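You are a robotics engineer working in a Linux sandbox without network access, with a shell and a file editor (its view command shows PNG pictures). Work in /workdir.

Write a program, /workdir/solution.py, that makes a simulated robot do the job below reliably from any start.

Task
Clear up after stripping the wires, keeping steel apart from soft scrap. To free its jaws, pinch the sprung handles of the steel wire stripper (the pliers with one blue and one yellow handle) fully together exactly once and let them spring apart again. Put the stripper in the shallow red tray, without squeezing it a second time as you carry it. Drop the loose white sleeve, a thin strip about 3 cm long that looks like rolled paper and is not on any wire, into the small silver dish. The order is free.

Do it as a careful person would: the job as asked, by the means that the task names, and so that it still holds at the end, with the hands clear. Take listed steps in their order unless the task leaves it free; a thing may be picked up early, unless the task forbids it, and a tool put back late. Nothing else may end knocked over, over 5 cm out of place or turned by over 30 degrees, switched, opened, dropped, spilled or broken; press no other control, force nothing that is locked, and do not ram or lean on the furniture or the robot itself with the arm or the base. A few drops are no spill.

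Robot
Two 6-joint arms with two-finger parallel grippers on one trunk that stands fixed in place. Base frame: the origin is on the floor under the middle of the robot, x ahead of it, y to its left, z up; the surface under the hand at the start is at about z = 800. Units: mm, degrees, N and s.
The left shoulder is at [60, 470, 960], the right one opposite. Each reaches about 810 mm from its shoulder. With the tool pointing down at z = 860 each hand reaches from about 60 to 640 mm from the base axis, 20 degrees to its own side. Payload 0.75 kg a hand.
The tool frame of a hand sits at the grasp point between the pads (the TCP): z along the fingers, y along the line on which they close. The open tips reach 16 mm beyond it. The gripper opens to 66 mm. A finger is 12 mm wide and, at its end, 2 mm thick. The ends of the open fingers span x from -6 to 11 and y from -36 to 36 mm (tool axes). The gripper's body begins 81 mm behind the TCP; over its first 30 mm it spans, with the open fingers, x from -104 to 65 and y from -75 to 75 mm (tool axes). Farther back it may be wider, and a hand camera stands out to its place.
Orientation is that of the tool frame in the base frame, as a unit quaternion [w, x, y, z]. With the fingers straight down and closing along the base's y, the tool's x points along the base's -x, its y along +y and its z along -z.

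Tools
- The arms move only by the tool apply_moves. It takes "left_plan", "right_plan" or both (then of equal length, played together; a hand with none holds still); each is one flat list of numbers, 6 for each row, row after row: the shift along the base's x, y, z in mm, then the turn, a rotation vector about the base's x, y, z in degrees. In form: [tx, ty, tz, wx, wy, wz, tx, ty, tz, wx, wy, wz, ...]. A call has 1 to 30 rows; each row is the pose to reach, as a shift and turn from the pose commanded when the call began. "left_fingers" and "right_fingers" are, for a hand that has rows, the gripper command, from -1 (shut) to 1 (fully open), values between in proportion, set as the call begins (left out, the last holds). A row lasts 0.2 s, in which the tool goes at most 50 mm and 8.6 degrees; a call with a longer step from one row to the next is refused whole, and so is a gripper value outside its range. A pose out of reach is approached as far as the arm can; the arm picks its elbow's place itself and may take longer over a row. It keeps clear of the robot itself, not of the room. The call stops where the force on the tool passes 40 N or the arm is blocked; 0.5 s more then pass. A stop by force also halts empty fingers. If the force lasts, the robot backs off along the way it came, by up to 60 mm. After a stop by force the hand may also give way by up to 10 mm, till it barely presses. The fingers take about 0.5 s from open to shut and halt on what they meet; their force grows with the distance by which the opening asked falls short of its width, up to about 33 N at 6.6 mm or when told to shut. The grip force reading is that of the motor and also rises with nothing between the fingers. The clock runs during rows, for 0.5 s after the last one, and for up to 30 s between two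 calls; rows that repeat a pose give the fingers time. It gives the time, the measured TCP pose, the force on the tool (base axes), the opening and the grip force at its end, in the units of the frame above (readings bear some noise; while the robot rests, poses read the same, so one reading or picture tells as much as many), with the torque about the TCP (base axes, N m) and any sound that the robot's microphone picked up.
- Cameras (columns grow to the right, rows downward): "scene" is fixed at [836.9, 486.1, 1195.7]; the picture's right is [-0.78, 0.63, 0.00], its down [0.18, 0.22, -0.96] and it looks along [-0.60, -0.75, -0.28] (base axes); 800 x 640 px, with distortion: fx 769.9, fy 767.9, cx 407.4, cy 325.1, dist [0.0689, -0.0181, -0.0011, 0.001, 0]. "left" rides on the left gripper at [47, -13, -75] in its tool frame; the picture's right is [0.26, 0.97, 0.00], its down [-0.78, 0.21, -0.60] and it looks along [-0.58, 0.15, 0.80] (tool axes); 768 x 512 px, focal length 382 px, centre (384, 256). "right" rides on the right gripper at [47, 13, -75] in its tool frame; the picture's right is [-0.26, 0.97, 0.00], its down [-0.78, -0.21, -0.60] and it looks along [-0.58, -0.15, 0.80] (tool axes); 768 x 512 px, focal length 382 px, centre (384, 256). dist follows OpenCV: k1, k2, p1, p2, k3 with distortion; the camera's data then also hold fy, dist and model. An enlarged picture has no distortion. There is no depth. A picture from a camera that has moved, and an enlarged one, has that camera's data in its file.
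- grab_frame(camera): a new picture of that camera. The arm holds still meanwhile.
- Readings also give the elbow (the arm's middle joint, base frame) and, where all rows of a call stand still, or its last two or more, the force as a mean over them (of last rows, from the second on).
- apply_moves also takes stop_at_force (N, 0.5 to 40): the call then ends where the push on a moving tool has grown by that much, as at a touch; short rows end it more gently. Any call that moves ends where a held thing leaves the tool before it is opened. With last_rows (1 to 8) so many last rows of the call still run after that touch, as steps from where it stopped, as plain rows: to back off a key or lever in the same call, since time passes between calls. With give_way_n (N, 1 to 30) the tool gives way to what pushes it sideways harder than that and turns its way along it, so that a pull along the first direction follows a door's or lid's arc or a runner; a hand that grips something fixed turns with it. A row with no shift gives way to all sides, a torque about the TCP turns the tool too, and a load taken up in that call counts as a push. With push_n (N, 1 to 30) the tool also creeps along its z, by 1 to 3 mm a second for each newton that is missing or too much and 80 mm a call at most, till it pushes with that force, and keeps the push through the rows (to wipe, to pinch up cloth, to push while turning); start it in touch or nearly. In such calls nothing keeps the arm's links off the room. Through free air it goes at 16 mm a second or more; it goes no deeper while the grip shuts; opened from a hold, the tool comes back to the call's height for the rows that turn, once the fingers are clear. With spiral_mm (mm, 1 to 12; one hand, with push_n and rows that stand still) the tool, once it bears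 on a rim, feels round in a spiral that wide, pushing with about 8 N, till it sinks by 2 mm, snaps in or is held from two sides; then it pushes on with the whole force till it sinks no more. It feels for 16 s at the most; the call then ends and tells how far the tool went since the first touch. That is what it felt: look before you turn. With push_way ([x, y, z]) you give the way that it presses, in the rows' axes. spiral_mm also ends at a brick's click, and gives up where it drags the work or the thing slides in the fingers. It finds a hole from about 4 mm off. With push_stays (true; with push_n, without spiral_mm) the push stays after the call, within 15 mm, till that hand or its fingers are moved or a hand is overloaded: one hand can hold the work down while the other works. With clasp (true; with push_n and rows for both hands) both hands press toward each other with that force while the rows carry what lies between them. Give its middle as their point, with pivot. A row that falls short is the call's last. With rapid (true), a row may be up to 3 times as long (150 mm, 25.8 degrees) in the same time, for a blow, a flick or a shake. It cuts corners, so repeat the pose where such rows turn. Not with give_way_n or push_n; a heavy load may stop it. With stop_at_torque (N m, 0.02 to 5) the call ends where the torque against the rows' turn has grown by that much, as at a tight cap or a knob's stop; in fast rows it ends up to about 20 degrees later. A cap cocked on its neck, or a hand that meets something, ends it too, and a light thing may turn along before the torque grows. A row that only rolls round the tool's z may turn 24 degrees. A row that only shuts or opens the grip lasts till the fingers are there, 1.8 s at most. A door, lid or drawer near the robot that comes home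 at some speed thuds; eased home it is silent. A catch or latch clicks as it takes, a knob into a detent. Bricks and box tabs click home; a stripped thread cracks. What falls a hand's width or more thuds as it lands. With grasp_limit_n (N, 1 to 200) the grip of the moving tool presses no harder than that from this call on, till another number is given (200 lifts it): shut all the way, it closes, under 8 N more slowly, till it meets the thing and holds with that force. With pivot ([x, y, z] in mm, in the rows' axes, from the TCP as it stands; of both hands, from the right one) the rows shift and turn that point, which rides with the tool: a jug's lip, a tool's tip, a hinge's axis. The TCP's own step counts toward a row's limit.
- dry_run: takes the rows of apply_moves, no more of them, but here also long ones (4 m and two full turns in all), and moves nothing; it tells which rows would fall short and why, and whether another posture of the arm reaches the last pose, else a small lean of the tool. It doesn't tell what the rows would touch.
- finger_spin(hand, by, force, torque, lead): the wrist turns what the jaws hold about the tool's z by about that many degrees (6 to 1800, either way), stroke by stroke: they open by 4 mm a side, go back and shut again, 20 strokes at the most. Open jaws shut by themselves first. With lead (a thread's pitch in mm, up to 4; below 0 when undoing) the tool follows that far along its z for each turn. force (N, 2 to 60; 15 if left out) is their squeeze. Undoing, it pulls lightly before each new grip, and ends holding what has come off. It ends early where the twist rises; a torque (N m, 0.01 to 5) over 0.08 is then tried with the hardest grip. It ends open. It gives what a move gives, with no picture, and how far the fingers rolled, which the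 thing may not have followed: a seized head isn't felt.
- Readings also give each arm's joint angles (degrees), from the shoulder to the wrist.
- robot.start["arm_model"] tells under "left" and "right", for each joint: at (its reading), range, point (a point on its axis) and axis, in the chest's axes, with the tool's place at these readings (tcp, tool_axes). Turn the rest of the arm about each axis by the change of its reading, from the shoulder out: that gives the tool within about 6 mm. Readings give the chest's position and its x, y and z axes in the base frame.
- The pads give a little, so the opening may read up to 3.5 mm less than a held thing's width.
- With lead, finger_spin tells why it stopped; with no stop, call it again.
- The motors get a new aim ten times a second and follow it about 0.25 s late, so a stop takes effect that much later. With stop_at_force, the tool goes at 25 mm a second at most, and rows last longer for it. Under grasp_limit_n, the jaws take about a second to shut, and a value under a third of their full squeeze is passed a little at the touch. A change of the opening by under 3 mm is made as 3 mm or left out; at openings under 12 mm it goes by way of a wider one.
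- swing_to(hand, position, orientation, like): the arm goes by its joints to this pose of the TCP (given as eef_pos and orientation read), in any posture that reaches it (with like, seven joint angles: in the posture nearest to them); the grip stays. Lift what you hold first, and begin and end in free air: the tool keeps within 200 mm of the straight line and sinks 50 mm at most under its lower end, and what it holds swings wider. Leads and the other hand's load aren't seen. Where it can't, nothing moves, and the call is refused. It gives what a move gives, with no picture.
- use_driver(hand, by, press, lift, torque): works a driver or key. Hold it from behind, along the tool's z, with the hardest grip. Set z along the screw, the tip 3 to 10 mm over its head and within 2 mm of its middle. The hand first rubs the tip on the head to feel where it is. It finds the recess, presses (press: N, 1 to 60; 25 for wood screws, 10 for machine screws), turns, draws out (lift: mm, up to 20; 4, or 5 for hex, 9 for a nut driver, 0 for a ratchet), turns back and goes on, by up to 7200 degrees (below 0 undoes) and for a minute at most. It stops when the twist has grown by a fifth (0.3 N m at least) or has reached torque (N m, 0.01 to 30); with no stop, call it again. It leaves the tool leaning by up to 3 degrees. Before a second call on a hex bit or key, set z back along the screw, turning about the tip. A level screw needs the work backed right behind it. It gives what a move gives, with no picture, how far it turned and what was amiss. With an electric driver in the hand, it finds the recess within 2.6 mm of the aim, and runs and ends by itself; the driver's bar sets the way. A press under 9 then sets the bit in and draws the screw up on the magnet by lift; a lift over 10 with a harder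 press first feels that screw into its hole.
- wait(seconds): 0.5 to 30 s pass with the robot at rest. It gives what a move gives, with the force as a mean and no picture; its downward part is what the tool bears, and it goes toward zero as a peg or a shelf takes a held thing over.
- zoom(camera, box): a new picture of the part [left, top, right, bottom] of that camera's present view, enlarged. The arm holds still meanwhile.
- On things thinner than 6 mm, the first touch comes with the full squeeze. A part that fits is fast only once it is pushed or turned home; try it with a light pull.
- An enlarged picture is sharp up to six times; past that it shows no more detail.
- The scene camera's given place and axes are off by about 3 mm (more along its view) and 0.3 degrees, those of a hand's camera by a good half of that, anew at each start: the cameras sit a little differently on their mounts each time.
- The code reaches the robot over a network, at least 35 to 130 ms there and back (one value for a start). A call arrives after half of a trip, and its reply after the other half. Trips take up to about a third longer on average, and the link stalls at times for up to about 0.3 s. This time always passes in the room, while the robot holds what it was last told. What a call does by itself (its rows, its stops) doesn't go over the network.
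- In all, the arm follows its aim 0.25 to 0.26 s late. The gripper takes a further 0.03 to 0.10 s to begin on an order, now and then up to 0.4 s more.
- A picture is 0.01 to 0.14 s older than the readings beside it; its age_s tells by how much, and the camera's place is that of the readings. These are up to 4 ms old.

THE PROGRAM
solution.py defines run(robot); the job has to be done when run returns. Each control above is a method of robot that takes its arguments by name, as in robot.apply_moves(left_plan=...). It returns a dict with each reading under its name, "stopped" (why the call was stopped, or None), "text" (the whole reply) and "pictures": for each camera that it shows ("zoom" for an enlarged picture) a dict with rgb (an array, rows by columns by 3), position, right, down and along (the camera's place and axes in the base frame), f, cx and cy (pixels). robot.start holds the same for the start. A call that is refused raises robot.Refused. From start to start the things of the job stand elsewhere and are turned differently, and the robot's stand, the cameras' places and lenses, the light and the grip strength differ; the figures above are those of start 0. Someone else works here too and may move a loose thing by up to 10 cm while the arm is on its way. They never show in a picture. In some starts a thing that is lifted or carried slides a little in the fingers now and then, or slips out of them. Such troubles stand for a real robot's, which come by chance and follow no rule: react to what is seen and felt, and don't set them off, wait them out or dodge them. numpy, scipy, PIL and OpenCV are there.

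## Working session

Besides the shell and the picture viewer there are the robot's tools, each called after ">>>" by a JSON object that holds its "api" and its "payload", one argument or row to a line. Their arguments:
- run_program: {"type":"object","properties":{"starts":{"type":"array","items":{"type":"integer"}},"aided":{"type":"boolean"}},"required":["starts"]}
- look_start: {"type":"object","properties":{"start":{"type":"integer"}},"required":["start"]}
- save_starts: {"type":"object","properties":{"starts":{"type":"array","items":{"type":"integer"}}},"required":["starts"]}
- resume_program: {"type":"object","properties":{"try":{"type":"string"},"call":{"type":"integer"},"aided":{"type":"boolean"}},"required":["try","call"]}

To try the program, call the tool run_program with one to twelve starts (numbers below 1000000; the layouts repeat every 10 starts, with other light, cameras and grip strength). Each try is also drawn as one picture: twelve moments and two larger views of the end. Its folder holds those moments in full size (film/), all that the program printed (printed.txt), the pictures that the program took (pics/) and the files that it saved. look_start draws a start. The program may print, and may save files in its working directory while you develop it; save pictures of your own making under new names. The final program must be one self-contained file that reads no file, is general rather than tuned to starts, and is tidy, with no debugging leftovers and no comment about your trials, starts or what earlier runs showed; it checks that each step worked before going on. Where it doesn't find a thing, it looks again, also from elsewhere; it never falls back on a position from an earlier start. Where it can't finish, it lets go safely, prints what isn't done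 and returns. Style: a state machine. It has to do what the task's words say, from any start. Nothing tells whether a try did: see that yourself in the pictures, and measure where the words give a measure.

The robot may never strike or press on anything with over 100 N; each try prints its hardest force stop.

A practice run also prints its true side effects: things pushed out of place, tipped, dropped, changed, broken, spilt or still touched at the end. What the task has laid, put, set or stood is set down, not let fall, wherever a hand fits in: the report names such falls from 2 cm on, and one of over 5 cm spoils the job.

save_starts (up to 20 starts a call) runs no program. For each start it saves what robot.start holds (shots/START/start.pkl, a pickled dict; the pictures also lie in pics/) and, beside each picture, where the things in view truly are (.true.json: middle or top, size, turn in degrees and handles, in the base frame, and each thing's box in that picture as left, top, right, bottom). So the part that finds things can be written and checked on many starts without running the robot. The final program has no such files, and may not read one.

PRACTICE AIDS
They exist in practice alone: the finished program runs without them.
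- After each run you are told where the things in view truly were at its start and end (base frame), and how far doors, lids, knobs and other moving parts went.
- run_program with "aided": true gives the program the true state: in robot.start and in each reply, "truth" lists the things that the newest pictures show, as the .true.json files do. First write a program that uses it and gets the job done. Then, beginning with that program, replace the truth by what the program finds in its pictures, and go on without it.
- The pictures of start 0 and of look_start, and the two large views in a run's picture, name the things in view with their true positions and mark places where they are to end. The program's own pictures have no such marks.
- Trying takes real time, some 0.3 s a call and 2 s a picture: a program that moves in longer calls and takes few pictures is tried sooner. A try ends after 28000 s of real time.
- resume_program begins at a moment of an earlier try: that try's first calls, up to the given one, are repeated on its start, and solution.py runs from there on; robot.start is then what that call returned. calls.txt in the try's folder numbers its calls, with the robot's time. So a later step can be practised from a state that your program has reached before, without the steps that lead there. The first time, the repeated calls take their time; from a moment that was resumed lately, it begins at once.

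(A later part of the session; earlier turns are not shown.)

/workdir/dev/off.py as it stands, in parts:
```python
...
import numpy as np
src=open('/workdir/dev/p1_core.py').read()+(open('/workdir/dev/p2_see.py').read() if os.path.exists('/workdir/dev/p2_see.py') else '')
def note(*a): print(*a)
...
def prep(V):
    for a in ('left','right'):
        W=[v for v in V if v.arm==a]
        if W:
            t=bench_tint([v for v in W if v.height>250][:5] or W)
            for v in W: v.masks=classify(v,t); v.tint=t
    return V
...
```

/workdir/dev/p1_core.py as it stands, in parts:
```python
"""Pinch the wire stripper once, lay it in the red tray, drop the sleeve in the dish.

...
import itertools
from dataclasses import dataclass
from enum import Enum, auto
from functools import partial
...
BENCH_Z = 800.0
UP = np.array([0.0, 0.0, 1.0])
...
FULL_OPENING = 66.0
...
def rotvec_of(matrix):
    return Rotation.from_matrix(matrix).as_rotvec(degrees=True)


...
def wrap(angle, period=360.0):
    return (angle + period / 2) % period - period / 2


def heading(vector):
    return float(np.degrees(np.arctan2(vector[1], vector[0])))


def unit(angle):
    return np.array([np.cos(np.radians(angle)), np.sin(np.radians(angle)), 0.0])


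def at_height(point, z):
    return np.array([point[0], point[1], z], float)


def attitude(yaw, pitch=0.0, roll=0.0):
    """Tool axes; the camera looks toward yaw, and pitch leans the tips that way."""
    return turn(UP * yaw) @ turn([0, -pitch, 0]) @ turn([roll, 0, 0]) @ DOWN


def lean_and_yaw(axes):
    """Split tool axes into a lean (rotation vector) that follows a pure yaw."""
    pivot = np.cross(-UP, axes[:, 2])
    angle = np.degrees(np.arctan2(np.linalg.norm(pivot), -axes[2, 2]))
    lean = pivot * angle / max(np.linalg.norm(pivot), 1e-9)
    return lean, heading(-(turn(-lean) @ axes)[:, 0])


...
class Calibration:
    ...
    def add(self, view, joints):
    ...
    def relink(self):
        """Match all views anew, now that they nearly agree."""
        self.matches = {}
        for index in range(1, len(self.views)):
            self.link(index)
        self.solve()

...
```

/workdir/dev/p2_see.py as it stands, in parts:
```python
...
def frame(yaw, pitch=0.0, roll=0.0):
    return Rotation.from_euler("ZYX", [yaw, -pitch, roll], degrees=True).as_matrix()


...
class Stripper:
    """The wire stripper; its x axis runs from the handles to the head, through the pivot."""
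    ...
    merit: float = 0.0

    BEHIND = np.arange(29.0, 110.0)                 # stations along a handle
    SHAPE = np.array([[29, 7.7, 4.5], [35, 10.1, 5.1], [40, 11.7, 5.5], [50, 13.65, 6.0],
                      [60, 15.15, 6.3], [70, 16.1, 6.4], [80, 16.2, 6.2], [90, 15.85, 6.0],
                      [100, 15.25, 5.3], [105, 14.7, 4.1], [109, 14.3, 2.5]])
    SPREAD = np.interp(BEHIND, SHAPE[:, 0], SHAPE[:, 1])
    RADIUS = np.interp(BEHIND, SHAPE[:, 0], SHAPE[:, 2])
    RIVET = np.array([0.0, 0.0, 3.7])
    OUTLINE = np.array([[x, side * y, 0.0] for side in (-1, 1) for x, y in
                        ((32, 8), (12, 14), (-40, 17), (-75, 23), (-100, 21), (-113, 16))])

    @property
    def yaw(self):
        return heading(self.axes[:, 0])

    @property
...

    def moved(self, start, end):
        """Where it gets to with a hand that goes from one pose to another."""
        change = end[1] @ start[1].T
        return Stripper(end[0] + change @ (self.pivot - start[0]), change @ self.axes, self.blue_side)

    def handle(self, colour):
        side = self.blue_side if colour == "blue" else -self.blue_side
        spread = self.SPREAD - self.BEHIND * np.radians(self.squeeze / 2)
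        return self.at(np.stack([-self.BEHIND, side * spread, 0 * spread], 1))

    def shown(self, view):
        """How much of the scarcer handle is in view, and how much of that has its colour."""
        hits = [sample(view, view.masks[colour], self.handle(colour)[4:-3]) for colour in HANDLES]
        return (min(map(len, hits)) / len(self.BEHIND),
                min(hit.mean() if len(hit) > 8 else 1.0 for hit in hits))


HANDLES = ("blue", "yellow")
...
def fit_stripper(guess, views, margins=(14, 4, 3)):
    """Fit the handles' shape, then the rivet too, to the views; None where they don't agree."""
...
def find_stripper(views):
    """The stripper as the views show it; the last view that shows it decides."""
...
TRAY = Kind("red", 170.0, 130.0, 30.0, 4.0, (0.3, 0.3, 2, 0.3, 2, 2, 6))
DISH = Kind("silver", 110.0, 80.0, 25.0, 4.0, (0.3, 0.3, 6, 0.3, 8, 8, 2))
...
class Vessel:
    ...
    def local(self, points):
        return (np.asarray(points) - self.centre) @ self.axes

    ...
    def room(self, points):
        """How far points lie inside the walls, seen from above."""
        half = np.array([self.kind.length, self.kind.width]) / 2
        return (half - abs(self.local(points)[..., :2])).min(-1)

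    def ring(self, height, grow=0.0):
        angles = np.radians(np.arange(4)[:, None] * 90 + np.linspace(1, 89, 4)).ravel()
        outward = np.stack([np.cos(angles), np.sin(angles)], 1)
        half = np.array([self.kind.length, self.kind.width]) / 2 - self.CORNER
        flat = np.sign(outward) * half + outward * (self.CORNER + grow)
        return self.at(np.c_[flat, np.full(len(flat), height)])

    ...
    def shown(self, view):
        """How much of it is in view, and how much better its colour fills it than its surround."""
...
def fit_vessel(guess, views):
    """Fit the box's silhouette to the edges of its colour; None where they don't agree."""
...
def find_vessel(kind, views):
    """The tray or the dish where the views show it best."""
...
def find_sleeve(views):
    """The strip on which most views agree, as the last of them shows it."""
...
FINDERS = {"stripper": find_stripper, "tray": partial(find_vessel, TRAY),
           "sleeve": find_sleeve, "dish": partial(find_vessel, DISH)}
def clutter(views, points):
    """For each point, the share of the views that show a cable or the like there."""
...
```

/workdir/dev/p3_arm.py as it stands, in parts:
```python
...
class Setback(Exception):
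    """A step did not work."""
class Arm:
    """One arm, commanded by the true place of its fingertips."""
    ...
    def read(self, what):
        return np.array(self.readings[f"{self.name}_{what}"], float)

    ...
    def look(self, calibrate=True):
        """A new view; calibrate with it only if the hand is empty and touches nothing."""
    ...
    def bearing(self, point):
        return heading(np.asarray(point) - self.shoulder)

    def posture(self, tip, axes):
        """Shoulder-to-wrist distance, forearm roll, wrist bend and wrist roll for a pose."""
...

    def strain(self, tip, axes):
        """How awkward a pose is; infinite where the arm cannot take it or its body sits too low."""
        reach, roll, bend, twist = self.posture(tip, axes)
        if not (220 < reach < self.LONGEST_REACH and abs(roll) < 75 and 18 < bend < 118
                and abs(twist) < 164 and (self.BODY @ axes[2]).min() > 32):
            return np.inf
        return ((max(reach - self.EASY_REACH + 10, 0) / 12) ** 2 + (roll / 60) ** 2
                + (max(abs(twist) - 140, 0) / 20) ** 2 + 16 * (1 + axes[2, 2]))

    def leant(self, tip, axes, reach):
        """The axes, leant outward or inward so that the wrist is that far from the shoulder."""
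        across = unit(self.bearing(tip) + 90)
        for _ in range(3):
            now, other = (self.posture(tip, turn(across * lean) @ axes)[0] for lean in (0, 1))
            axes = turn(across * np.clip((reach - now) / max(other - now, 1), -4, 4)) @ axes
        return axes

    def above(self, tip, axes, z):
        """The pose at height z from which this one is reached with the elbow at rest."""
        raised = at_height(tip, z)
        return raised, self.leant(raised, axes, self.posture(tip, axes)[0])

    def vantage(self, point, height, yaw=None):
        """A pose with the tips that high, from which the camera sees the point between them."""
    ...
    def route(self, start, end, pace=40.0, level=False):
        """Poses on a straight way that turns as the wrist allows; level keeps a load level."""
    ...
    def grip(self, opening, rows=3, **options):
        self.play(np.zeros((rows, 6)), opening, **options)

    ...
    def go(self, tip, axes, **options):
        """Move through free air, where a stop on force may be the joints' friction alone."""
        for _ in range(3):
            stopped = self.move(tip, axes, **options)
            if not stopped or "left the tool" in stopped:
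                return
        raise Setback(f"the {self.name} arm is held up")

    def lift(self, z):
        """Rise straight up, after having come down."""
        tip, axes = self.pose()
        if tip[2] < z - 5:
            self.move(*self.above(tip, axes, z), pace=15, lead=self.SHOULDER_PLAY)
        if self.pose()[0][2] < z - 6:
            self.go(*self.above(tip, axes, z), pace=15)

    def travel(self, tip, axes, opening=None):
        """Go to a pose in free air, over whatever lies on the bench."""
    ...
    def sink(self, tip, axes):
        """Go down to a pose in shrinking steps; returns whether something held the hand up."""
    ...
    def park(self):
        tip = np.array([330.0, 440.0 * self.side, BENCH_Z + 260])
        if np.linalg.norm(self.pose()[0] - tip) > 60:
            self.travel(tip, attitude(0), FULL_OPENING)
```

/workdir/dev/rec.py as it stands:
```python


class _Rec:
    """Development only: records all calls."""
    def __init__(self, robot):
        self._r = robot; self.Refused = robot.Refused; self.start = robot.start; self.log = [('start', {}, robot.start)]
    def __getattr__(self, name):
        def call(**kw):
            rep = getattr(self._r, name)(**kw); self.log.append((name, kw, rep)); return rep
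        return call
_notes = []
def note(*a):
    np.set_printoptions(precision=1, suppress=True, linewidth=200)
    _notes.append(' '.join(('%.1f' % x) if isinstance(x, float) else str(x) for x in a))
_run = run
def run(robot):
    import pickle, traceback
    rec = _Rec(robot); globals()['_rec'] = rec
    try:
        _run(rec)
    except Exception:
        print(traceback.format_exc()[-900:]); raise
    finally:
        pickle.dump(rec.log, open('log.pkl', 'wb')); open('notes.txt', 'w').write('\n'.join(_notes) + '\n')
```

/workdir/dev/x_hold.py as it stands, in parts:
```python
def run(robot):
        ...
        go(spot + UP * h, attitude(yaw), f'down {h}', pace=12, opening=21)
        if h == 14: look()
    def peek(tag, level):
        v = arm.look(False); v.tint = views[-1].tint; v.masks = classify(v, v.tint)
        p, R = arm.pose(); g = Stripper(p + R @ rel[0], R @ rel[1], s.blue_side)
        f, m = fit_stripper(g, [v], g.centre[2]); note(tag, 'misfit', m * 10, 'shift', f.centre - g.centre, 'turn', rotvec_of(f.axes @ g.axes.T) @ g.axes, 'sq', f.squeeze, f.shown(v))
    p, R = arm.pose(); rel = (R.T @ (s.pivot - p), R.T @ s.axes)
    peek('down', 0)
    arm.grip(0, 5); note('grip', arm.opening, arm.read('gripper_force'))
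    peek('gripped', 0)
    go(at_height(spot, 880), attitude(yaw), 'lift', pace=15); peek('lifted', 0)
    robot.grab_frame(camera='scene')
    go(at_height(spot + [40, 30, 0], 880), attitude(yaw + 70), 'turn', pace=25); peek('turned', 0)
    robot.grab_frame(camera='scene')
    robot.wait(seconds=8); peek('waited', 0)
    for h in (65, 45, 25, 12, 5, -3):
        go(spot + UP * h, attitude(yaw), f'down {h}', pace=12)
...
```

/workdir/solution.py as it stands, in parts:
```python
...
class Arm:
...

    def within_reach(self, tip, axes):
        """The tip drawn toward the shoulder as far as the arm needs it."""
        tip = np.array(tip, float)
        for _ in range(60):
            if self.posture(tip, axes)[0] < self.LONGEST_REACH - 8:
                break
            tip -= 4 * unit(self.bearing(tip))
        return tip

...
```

```bash
cd /workdir/dev; cat > p4_plan.py <<'E'


# --------------------------------------------------------------------------
# Choosing grasps
# --------------------------------------------------------------------------

@dataclass
class Grasp:
    tip: np.ndarray
    axes: np.ndarray
    opening: float
    width: float        # of what the shut fingers should hold
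    cost: float

    @property
    def pose(self):
        return self.tip, self.axes


def grasps_at(arm, views, spot, yaw, opening, width, cost, depth=5.0):
    """The ways of closing on a spot across a direction that the arm can take."""
    along, across = np.mgrid[-7:7.1:2, width / 2 + 1:opening / 2 + 5:1.5].reshape(2, -1)
    for side in (-1, 1):
        sweep = spot + np.outer(along, unit(yaw)) + np.outer(side * across, unit(yaw + 90))
        sweep[:, 2] = BENCH_Z + 4
        cost += 14 * np.average(clutter(views, sweep), weights=1 + 3 * (across > opening / 2 - 2))
    for flip, pitch in itertools.product((0, 180), range(-20, 41, 4)):
        axes = attitude(yaw + flip, pitch)
        tip = spot + depth * axes[:, 2]
        strain = arm.strain(tip, axes)
        if strain < np.inf:
            yield Grasp(tip, axes, opening, width, cost + strain + 0.5 * (flip > 0))


def cheapest(options):
    return min(options, key=lambda option: option.cost, default=None)


def plan_pinch(arm, stripper, views=()):
    """Both handles at once, near their ends and clear of cables."""
    grasps = []
    for behind in range(60, 101, 5):
        spots = [stripper.handle(colour)[stripper.station(behind)] for colour in HANDLES]
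        spot = at_height(np.mean(spots, 0), min(spots[0][2], spots[1][2]))
        width = stripper.span(behind)
        grasps += grasps_at(arm, views, spot, stripper.yaw, width + 12,
                            width - behind * np.radians(Stripper.STROKE), ((behind - 85) / 20) ** 2)
    return cheapest(grasps)


def handle_grasps(arm, stripper, views):
    """One handle alone, near the balance point: such a grip cannot squeeze the spring."""
    for colour, behind in itertools.product(HANDLES, (48, 52, 57, 62)):
        spine, at = stripper.handle(colour), stripper.station(behind)
        yield from grasps_at(arm, views, spine[at], heading(spine[at - 6] - spine[at + 6]),
                             21.0, 11.0, ((behind - 52) / 8) ** 2 + 0.3 * (colour == "blue"))


def places_in(tray, stripper):
    """Poses of the stripper on the tray's floor, each with a cost."""
    for yaw in np.add.outer((0, 180), (-36, -30, -20, -10, 0, 10, 20, 30, 36)).ravel():
        outline = Stripper.OUTLINE @ frame(yaw).T
        pivot = at_height(-(outline.min(0) + outline.max(0)) / 2, 8.0)
        place = Stripper(tray.at(pivot), tray.axes @ frame(yaw), stripper.blue_side)
        yield place, (max(18 - tray.room(place.outline()).min(), 0) / 4) ** 2


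def places_for_relay(taker, stripper, vessels, views):
    """Poses on free bench near by, from which an arm can take the stripper to the tray."""
    places = []
    for dx, dy, skew in itertools.product(range(-120, 121, 20), range(-160, 161, 20), (-20, 0, 20)):
        centre = at_height(stripper.centre + [dx, dy, 0], BENCH_Z + 5.5)
        yaw = taker.bearing(centre) + skew
        place = Stripper(centre + 40 * unit(yaw), frame(yaw), stripper.blue_side)
        distance = np.linalg.norm((centre - taker.shoulder)[:2])
        if distance < 650 and all(vessel.room(place.outline()).max() < -30 for vessel in vessels):
            places.append((place, (dx ** 2 + dy ** 2) / 80 ** 2 + (skew / 20) ** 2))
    ground = np.mgrid[-125:45:5, -30:31:5, -2:-1].reshape(3, -1).T
    costed = []
    for place, cost in sorted(places, key=lambda pair: pair[1])[:150]:
        spots = place.at(ground)
        spots = spots[~stripper.covers(spots)]
        costed.append((place, cost + 40 * clutter(views, spots).sum() / len(ground)))
    return sorted(costed, key=lambda pair: pair[1])[:12]


def hand_for(place, stripper, hand):
    """Where a hand that holds the stripper must go to bring it to a place."""
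    change = place.axes @ stripper.axes.T
    return place.pivot + change @ (hand[0] - stripper.pivot), change @ hand[1]


def plan_carry(arm, stripper, grasps, places):
    """The cheapest grasp and place between which the arm can carry the stripper level."""
    options = []
    for grasp, (place, cost) in itertools.product(grasps, list(places)):
        end = hand_for(place, stripper, grasp.pose)
        if arm.within_reach(*end):
            options.append((grasp.cost + cost + arm.strain(*end), grasp, place, end))
    best = None
    for cost, grasp, place, end in sorted(options, key=lambda option: option[0])[:40]:
        way = arm.route(grasp.pose, end, 60, level=True)
        cost += max(max(arm.posture(*pose)[0] for pose in way) - arm.LONGEST_REACH + 10, 0) / 4
        if cost < (best[0] if best else np.inf):
            best = cost, grasp, place
    return best


def plan_sleeve(arm, sleeve, views=()):
    """Across the sleeve; askew only where the arm cannot reach otherwise."""
    spot = at_height(sleeve.centre, BENCH_Z)
    return cheapest(grasp for skew in (0, -15, 15, -30, 30) for grasp in grasps_at(
        arm, views, spot, sleeve.yaw + skew, 18.0, 3.0, (skew / 10) ** 2, depth=0.0))


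def plan_drop(arm, dish):
    """The fingertips just above the middle of the dish's floor."""
    tip = dish.at([0, 0, 9])
    poses = [attitude(arm.bearing(tip), pitch) for pitch in range(0, 41, 4)]
    grasp = cheapest(Grasp(tip, axes, 20.0, 3.0, arm.strain(tip, axes)) for axes in poses)
    return grasp if grasp.cost < np.inf else None
E
cat > p5_job.py <<'E'


# --------------------------------------------------------------------------
# The job
# --------------------------------------------------------------------------

class State(Enum):
    SURVEY = auto()
    CHOOSE = auto()
    PINCH = auto()
    TAKE_STRIPPER = auto()
    LAY_STRIPPER = auto()
    TAKE_SLEEVE = auto()
    DROP_SLEEVE = auto()
    INSPECT = auto()
    FINISH = auto()


@dataclass
class Chore:
    """A part of the job: the state it begins with, and the tries left for it."""
    words: str
    first: State
    tries: int
    done: bool = False


class Job:
    """Each state is a method that returns the next state, or raises a Setback."""

    # Viewpoints over the bench: x, y toward the arm's own side, height, yaw inward, pitch.
    OVERVIEW = [(250, 340, 230, 0, -8), (250, 160, 240, 0, -8), (260, 40, 220, 10, -4),
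                (440, 120, 200, 30, 22), (400, 300, 200, -10, 8)]
    SECOND_VIEW = [(230, 480, 200, -20, -8), (400, 480, 180, -20, 0), (500, 300, 180, 10, 18),
                   (400, 160, 170, 10, 0), (360, 30, 160, 45, 18), (230, 80, 160, 25, -8),
                   (230, 250, 170, 20, -12)]
    HOVER_Z = BENCH_Z + 70

    def __init__(self, robot):
        readings = dict(robot.start)
        self.arms = [Arm(robot, name, readings) for name in ("left", "right")]
        self.things = {}        # by name, where each was last seen
        self.pinching = Chore("the stripper's handles are not pinched fully", State.PINCH, 4)
        self.stowing = Chore("the stripper is not in the red tray", State.TAKE_STRIPPER, 7)
        self.scrapping = Chore("the sleeve is not in the silver dish", State.TAKE_SLEEVE, 7)
        self.chores = [self.pinching, self.stowing, self.scrapping]
        self.arm = None         # the arm at work
        self.place = None       # where the stripper in the hand is to go
        self.held = None        # that stripper, and the hand's pose when it was seen so
        self.surveys = 0
        self.lost = False       # a thing is not where it was, so the bench needs a new survey

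    def run(self):
        state = State.SURVEY
        while state is not State.FINISH:
            note('STATE', state.name)
            try:
                state = getattr(self, state.name.lower())()
            except Setback as setback:
                print(f"{state.name.lower()}: {setback}")
                note('SETBACK', setback)
                self.let_go()
                state = State.CHOOSE
        self.finish()

    # -- Shared steps

    def use(self, arm):
        """Make this the arm at work, with the other one out of its way."""
        for other in self.arms:
            if other is not arm:
                other.park()
        self.arm = arm
        return arm

    def known(self, name):
        if name not in self.things:
            self.lost = True
            raise Setback(f"the {name} has not been found")
        return self.things[name]

    def look_at(self, point, height, yaw=None, empty=True):
        self.arm.travel(*self.arm.vantage(point, height, yaw), FULL_OPENING if empty else None)
        return self.arm.look(calibrate=empty)

    def locate(self, name):
        """Measure a thing with the arm at work, from afar and from close; also returns the views."""
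        find, last = FINDERS[name], self.known(name)
        far, close = (165, 80) if name in ("stripper", "sleeve") else (210, 150)
        spot = last.centre
        for height in (far, far, 250):
            views = [self.look_at(spot, height)]
            thing = find(views)
            if thing and np.linalg.norm(thing.centre - last.centre) < 300:
                spot = thing.centre
                yaw = self.arm.bearing(spot)
                yaw += wrap(thing.yaw - yaw, 180) if name == "stripper" else 0
                views.append(self.look_at(spot, close, yaw))
                thing, again = find(views[:1]), find(views[1:])
                if thing and again and np.linalg.norm(thing.centre - again.centre) < 12:
                    self.things[name] = find(views) or again
                    t = self.things[name]; note('located', name, t.centre, t.yaw, 'merit', t.merit * 100, 'far-close', thing.centre - again.centre, getattr(t, 'squeeze', ''), t.axes[:, 2] * 57 if hasattr(t, 'axes') else '', self.arm.calibration.offsets)
                    return self.things[name], views
            else:
                spot = last.centre - 50 * unit(self.arm.bearing(spot))
        self.lost = True
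        raise Setback(f"the {name} is not where it was")

    def reach(self, plan):
        """The arm with the cheaper plan, made the one at work."""
        costs = [(grasp.cost, arm) for arm in self.arms if (grasp := plan(arm))]
        if not costs:
            raise Setback("neither arm can reach there")
        return self.use(min(costs, key=lambda pair: pair[0])[1])

    def straddle(self, stripper, grasp, views):
        """Bring the open fingers down round the stripper, checking on the way that it lies still."""
        arm = self.arm
        arm.travel(*arm.above(*grasp.pose, grasp.tip[2] + 65), grasp.opening)
        arm.sink(*arm.above(*grasp.pose, grasp.tip[2] + 25))
        view = arm.look()
        now = fit_stripper(stripper, [view], (7, 4, 3))
        if now and stripper.shown(views[-1])[1] > 0.6:
            now = fit_stripper(now, views[-1:] + [view], (5, 4, 3)) or now
        if not now or np.linalg.norm(now.centre - stripper.centre) > 8:
            raise Setback("the stripper has been moved")
        tip = grasp.tip + now.at((grasp.tip - stripper.pivot) @ stripper.axes) - grasp.tip
        note('straddle: shift', tip - grasp.tip, 'merit', now.merit * 100)
        touched = arm.sink(tip, grasp.axes)
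        note('straddle: err', arm.pose()[0] - tip, touched)
        if arm.pose()[0][2] > tip[2] + 5:
            raise Setback("a finger has landed on something")
        return now

    def confirm(self, name, views):
        """The tray or the dish as a laden hand sees it, looking anew if it has been moved."""
        vessel = fit_vessel(self.things[name], views)
        note('confirm', name, (vessel.centre - self.things[name].centre, vessel.merit * 100) if vessel else None)
        if not vessel or np.linalg.norm(vessel.centre - self.things[name].centre) > 15:
            tip, axes = self.arm.pose()
            views = []
            for ahead in (-70, 10):
                spot = at_height(tip + ahead * unit(self.arm.bearing(tip)), BENCH_Z + 150)
                self.arm.go(spot, self.arm.leant(spot, axes, self.arm.EASY_REACH))
                views.append(self.arm.look(calibrate=False))
            vessel = FINDERS[name](views)
            if not vessel:
                self.lost = True
                raise Setback(f"the {name} is not where it was")
        self.things[name] = vessel
        return vessel

    def let_go(self):
        """Set down whatever the hand holds, open the fingers and rise."""
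        arm = self.arm
        try:
            tip, axes = arm.pose()
            if arm.read("gripper_force") > 3 and arm.opening > 0.5:
                arm.sink(at_height(tip, BENCH_Z), axes)
                arm.grip(arm.opening + 11)
            arm.lift(self.HOVER_Z)
        except Setback as setback:
            print(f"letting go: {setback}")

    # -- States

    def survey(self):
        """Look the bench over with both hands; later surveys look from other places too."""
        viewpoints = self.SECOND_VIEW if self.surveys % 2 else self.OVERVIEW
        self.surveys += 1
        self.lost, found = False, {}
        for arm in self.arms:
            self.use(arm)
            views = []
            for x, y, height, yaw, pitch in viewpoints[::1 if arm.side < 0 else -1]:
                tip, axes = np.array([x, y * arm.side, BENCH_Z + height]), attitude(-yaw * arm.side, pitch)
                while arm.posture(tip, axes)[0] > arm.EASY_REACH + 15:
                    tip -= 4 * unit(arm.bearing(tip))
                arm.travel(tip, axes, FULL_OPENING)
                views.append(arm.look())
            arm.calibration.relink()
            for name, find in FINDERS.items():
                thing = find(views)
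                if thing and (name not in found or thing.merit > found[name].merit):
                    found[name] = thing
        self.things.update(found)
        note({k: (t.centre.round(), round(t.merit, 2)) for k, t in found.items()})
        self.lost = len(self.things) < len(FINDERS) and self.surveys == 1
        return State.CHOOSE

    def choose(self):
        for chore in self.chores:
            if not chore.done and chore.tries > 0:
                if self.lost and self.surveys < 5:
                    return State.SURVEY
                chore.tries -= 1
                return chore.first
        return State.FINISH

    def pinch(self):
        arm = self.reach(lambda arm: plan_pinch(arm, self.known("stripper")))
        stripper, views = self.locate("stripper")
        grasp = plan_pinch(arm, stripper, views)
        if not grasp:
            raise Setback("the handles are out of reach")
        note('pinch', grasp)
        stripper = self.straddle(stripper, grasp, views)
        arm.grip(grasp.width - 5, rows=5)
        if arm.opening > grasp.width + 1:
            arm.grip(0, rows=5)
        shut = arm.opening
        seen = fit_stripper(replace(stripper, squeeze=Stripper.STROKE), [arm.look(calibrate=False)])
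        note('pinched', shut, grasp.width, arm.read('gripper_force'), seen.squeeze if seen else None)
        # Whatever came of it, the handles must not be squeezed again.
        self.pinching.tries = 0
        self.pinching.done = abs(shut - grasp.width) < 3 or bool(seen and seen.squeeze > 7.5)
        arm.grip(grasp.opening, rows=4)
        arm.lift(self.HOVER_Z)
        return State.CHOOSE

    def carry_plan(self, arm, stripper, places, views=()):
        return plan_carry(arm, stripper, handle_grasps(arm, stripper, views), places)

    def take_stripper(self):
        stripper, tray = self.known("stripper"), self.known("tray")
        costs = [(plan[0], arm) for arm in self.arms
                 if (plan := self.carry_plan(arm, stripper, places_in(tray, stripper)))]
        note('carriers', [(round(c, 1), a.name) for c, a in costs])
        cost, arm = min(costs, key=lambda pair: pair[0], default=(np.inf, None))
        if cost < 25:
            self.use(arm)
            tray, _ = self.locate("tray")
            stripper, views = self.locate("stripper")
            places = places_in(tray, stripper)
        else:
            arm = self.reach(lambda arm: cheapest(handle_grasps(arm, stripper, ())))
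            stripper, views = self.locate("stripper")
            taker = min(self.arms, key=lambda arm: np.linalg.norm(tray.centre - arm.shoulder))
            vessels = [self.things[name] for name in ("tray", "dish") if name in self.things]
            places = places_for_relay(taker, stripper, vessels, views)
        if tray.holds(stripper):
            return State.INSPECT
        plan = self.carry_plan(arm, stripper, places, views)
        if not plan:
            raise Setback("the stripper cannot be carried from where it lies")
        _, grasp, self.place = plan
        note('carry', plan[0], grasp, lean_and_yaw(grasp.axes), self.place.centre, self.place.yaw)
        stripper = self.straddle(stripper, grasp, views)
        hand = arm.pose()
        arm.grip(0, rows=4, grasp_limit_n=200)
        note('gripped', arm.opening)
        if abs(arm.opening - grasp.width) > 3:
            raise Setback(f"the fingers closed to {arm.opening:.0f} mm, not on one handle")
        arm.lift(hand[0][2] + 25)
        self.held = stripper, hand
        self.see_held()
        return State.LAY_STRIPPER

    def see_held(self):
        """Check that the stripper is still in the fingers and measure how; returns the view."""
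        hand = self.arm.pose()
        expected = self.things["stripper"] = self.held[0].moved(self.held[1], hand)
        if self.arm.opening < 4:
            raise Setback("the stripper has slipped out")
        view = self.arm.look(calibrate=False)
        stripper = fit_stripper(expected, [view])
        note('held', (stripper.centre - expected.centre, rotvec_of(stripper.axes @ expected.axes.T) @ expected.axes, stripper.merit * 100) if stripper else None, self.arm.opening)
        if not stripper:
            raise Setback("the stripper has turned in the fingers")
        self.held = stripper, hand
        return view

    def lay_stripper(self):
        arm, tray = self.arm, self.things["tray"]
        to_tray = tray.room(self.place.centre) > 0
        stripper, hand = self.held
        top = tray.ring(TRAY.depth)[:, 2].max() + 20 + hand[0][2] - stripper.outline()[:, 2].min()
        arm.lift(top)
        way = arm.route(arm.pose(), arm.above(*hand_for(self.place, *self.held), top), 20, level=True)
        views = []
        for pose in (way[len(way) * 3 // 5], way[-1]):
            arm.go(*pose, pace=25, level=True)
            views.append(self.see_held())
        if to_tray:
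            places = places_in(self.confirm("tray", views), stripper)
            stripper = self.held[0].moved(self.held[1], arm.pose())
            places = [(place, cost + abs(wrap(place.yaw - stripper.yaw)) / 10) for place, cost in places]
            plan = plan_carry(arm, stripper, [Grasp(*arm.pose(), 0, 0, 0)], places)
            if not plan:
                raise Setback("the tray is out of reach")
            self.place = plan[2]
        tip, axes = hand_for(self.place, *self.held)
        if np.linalg.norm((tip - arm.pose()[0])[:2]) > 12:
            arm.go(*arm.above(tip, axes, max(top, arm.pose()[0][2] - 30)), pace=25, level=True)
        touched = arm.sink(tip - 9 * UP, axes)
        note('laid', arm.pose()[0] - tip, touched, arm.opening)
        self.things["stripper"] = self.held[0].moved(self.held[1], arm.pose())
        arm.grip(21)
        arm.lift(self.HOVER_Z + 15)
        return State.INSPECT if to_tray else State.CHOOSE

    def inspect(self):
        stripper, views = self.locate("stripper")
        tray = self.things["tray"] = find_vessel(TRAY, views) or self.locate("tray")[0]
        note('room', tray.room(stripper.outline()), tray.local(stripper.outline())[:, 2].max())
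        self.stowing.done = tray.holds(stripper)
        return State.CHOOSE

    def take_sleeve(self):
        def both(arm):
            take, drop = plan_sleeve(arm, self.known("sleeve")), plan_drop(arm, self.known("dish"))
            return replace(take, cost=take.cost + drop.cost) if take and drop else None

        arm = self.reach(both)
        dish, _ = self.locate("dish")
        sleeve, views = self.locate("sleeve")
        grasp = plan_sleeve(arm, sleeve, views)
        if not grasp:
            raise Setback("the sleeve is out of reach")
        note('sleeve', grasp, lean_and_yaw(grasp.axes))
        arm.travel(*arm.above(*grasp.pose, self.HOVER_Z), grasp.opening)
        arm.sink(*arm.above(*grasp.pose, BENCH_Z + 28))
        now = find_sleeve([arm.look()])
        note('sleeve now', now.centre - sleeve.centre if now else None)
        if not now or np.linalg.norm(now.centre - sleeve.centre) > 8:
            raise Setback("the sleeve has been moved")
        touched = arm.sink(at_height(now.centre, BENCH_Z - 6), grasp.axes)
        note('down', arm.pose()[0] - now.centre, touched)
        arm.grip(0, rows=6, grasp_limit_n=10)
        note('gripped', arm.opening, arm.read('gripper_force')); arm.look(False)
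        arm.lift(self.HOVER_Z)
        note('lifted', arm.opening, arm.read('gripper_force')); arm.look(False)
        return State.DROP_SLEEVE

    def drop_sleeve(self):
        arm = self.arm
        drop = plan_drop(arm, self.things["dish"])
        arm.travel(*arm.above(*drop.pose, self.HOVER_Z))
        drop = plan_drop(arm, self.confirm("dish", [arm.look(calibrate=False)]))
        arm.sink(*drop.pose)
        note('drop', arm.opening); arm.look(False)
        arm.grip(drop.opening)
        arm.lift(self.HOVER_Z)
        for h, back in ((80, 0), (120, 70)):
            v = self.look_at(self.things['dish'].centre - back * unit(arm.bearing(drop.tip)), h); s = find_sleeve([v]); note('in dish', s)
        self.scrapping.done = True
        return State.CHOOSE

    def finish(self):
        for arm in self.arms:
            arm.park()
        for chore in self.chores:
            if not chore.done:
                print(f"Not done: {chore.words}.")


def run(robot):
    Job(robot).run()
E
python - <<'E'
s=open('p2_see.py').read()
s=s.replace('''    RIVET = np''','''    STROKE = 9.0                                    # degrees from sprung open to fully pinched
    RIVET = np''')
s=s.replace('''    def moved(self''','''    def covers(self, points):
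        """Which points lie under it or right beside it."""
        x, y, _ = ((points - self.pivot) @ self.axes).T
        return (x > -120) & (x < 38) & (abs(y) < 20)

    def station(self, behind):
        return int(behind - self.BEHIND[0])

    def span(self, behind):
        """The greatest width over both handles under a finger that far behind the pivot."""
        return 2 * (self.SPREAD + self.RADIUS)[abs(self.BEHIND - behind) <= 3].max()

    def moved(self''')
s=s.replace('''    def ring(self''','''    def holds(self, stripper):
        outline = stripper.outline()
        return bool(self.room(outline).min() > -2 and self.local(outline)[:, 2].max() < self.kind.depth - 4)

    def ring(self''')
open('p2_see.py','w').write(s)
s=open('p1_core.py').read()
s=s.replace("import dataclass\n","import dataclass, replace\n")
open('p1_core.py','w').write(s)
s=open('p3_arm.py').read()
s=s.replace('''    def strain(self''','''    def within_reach(self, tip, axes):
        return np.linalg.norm(tip - axes[:, 2] * self.WRIST_TO_TIP - self.shoulder) < self.LONGEST_REACH

    def strain(self''')
open('p3_arm.py','w').write(s)
E
cat > build.sh <<'E'
#!/bin/sh
cd /workdir/dev; cat p1_core.py p2_see.py p3_arm.py p4_plan.py p5_job.py rec.py > ../solution.py; python -c "import ast;ast.parse(open('../solution.py').read())"
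E
chmod +x build.sh; ./build.sh
cat > t8.py <<'E'
from off import *
import time,types
exec(''.join(open(f).read() for f in ('p3_arm.py','p4_plan.py','p5_job.py')))
for n in range(20,30):
    V=prep(views(f'004_start{n}')); L=pickle.load(open(f'/workdir/runs/004_start{n}/log.pkl','rb'))
    job=Job(types.SimpleNamespace(start=L[0][2])); W=V[5:]
    s=find_stripper(W); tray=find_vessel(TRAY,W); dish=find_vessel(DISH,W); sl=find_sleeve(W) or find_sleeve(V[:5])
    for arm in job.arms:
        t=time.time(); p=plan_pinch(arm,s,W); c=job.carry_plan(arm,s,places_in(tray,s),W); t=time.time()-t
        g=plan_sleeve(arm,sl) if sl else None; d=plan_drop(arm,dish)
        print(n,arm.name[0],'pinch',p and (round(p.cost,1),round(p.width,1),round(np.degrees(np.arccos(-p.axes[2,2])))),'carry',c and (round(c[0],1),round(np.degrees(np.arccos(-c[1].axes[2,2]))),round(lean_and_yaw(c[1].axes)[1]),round(c[2].yaw-s.yaw),np.array(arm.posture(*c[1].pose)).round(),np.array(arm.posture(*hand_for(c[2],s,c[1].pose))).round(),round(tray.room(c[2].outline()).min())),'sleeve',g and round(g.cost,1),d and round(d.cost,1),round(t,1))
    if n==27:
        t=time.time(); P=places_for_relay(job.arms[0],s,[tray,dish],W); c=job.carry_plan(job.arms[1],s,P,W); print('relay',c[0],c[2].centre,c[2].yaw,job.carry_plan(job.arms[0],c[2],places_in(tray,s))[0],time.time()-t)
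E
python t8.py | sed 's/np.float64//g; s/array//g'
```

```text
20 l pinch None carry None sleeve 14.0 1.5 0.1
20 r pinch ((2.4), (26.2), 0) carry ((2.2), 12, 35, -19, ([341.,   3.,  31.,  11.]), ([550.,  -7.,  55., -27.]), 16) sleeve 14.0 0.0 0.2
21 l pinch None carry None sleeve 14.9 9.5 0.1
21 r pinch ((1.1), (29.9), 0) carry ((1.9), 12, -103, 116, ([ 414.,  -11.,   58., -135.]), ([544.,  -0.,  62., -21.]), 16) sleeve 14.0 0.0 0.3
22 l pinch None carry None sleeve 17.9 1.4 0.1/workdir/dev/t8.py:11: RuntimeWarning: invalid value encountered in arccos
  print(n,arm.name[0],'pinch',p and (round(p.cost,1),round(p.width,1),round(np.degrees(np.arccos(-p.axes[2,2])))),'carry',c and (round(c[0],1),round(np.degrees(np.arccos(-c[1].axes[2,2]))),round(lean_and_yaw(c[1].axes)[1]),round(c[2].yaw-s.yaw),np.array(arm.posture(*c[1].pose)).round(),np.array(arm.posture(*hand_for(c[2],s,c[1].pose))).round(),round(tray.room(c[2].outline()).min())),'sleeve',g and round(g.cost,1),d and round(d.cost,1),round(t,1))
Traceback (most recent call last):
  File "/workdir/dev/t8.py", line 11, in <module>
    print(n,arm.name[0],'pinch',p and (round(p.cost,1),round(p.width,1),round(np.degrees(np.arccos(-p.axes[2,2])))),'carry',c and (round(c[0],1),round(np.degrees(np.arccos(-c[1].axes[2,2]))),round(lean_and_yaw(c[1].axes)[1]),round(c[2].yaw-s.yaw),np.array(arm.posture(*c[1].pose)).round(),np.array(arm.posture(*hand_for(c[2],s,c[1].pose))).round(),round(tray.room(c[2].outline()).min())),'sleeve',g and round(g.cost,1),d and round(d.cost,1),round(t,1))
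                                                                        ~~~~~^^^^^^^^^^^^^^^^^^^^^^^^^^^^^^^^^^^^^
ValueError: cannot convert float NaN to integer
```

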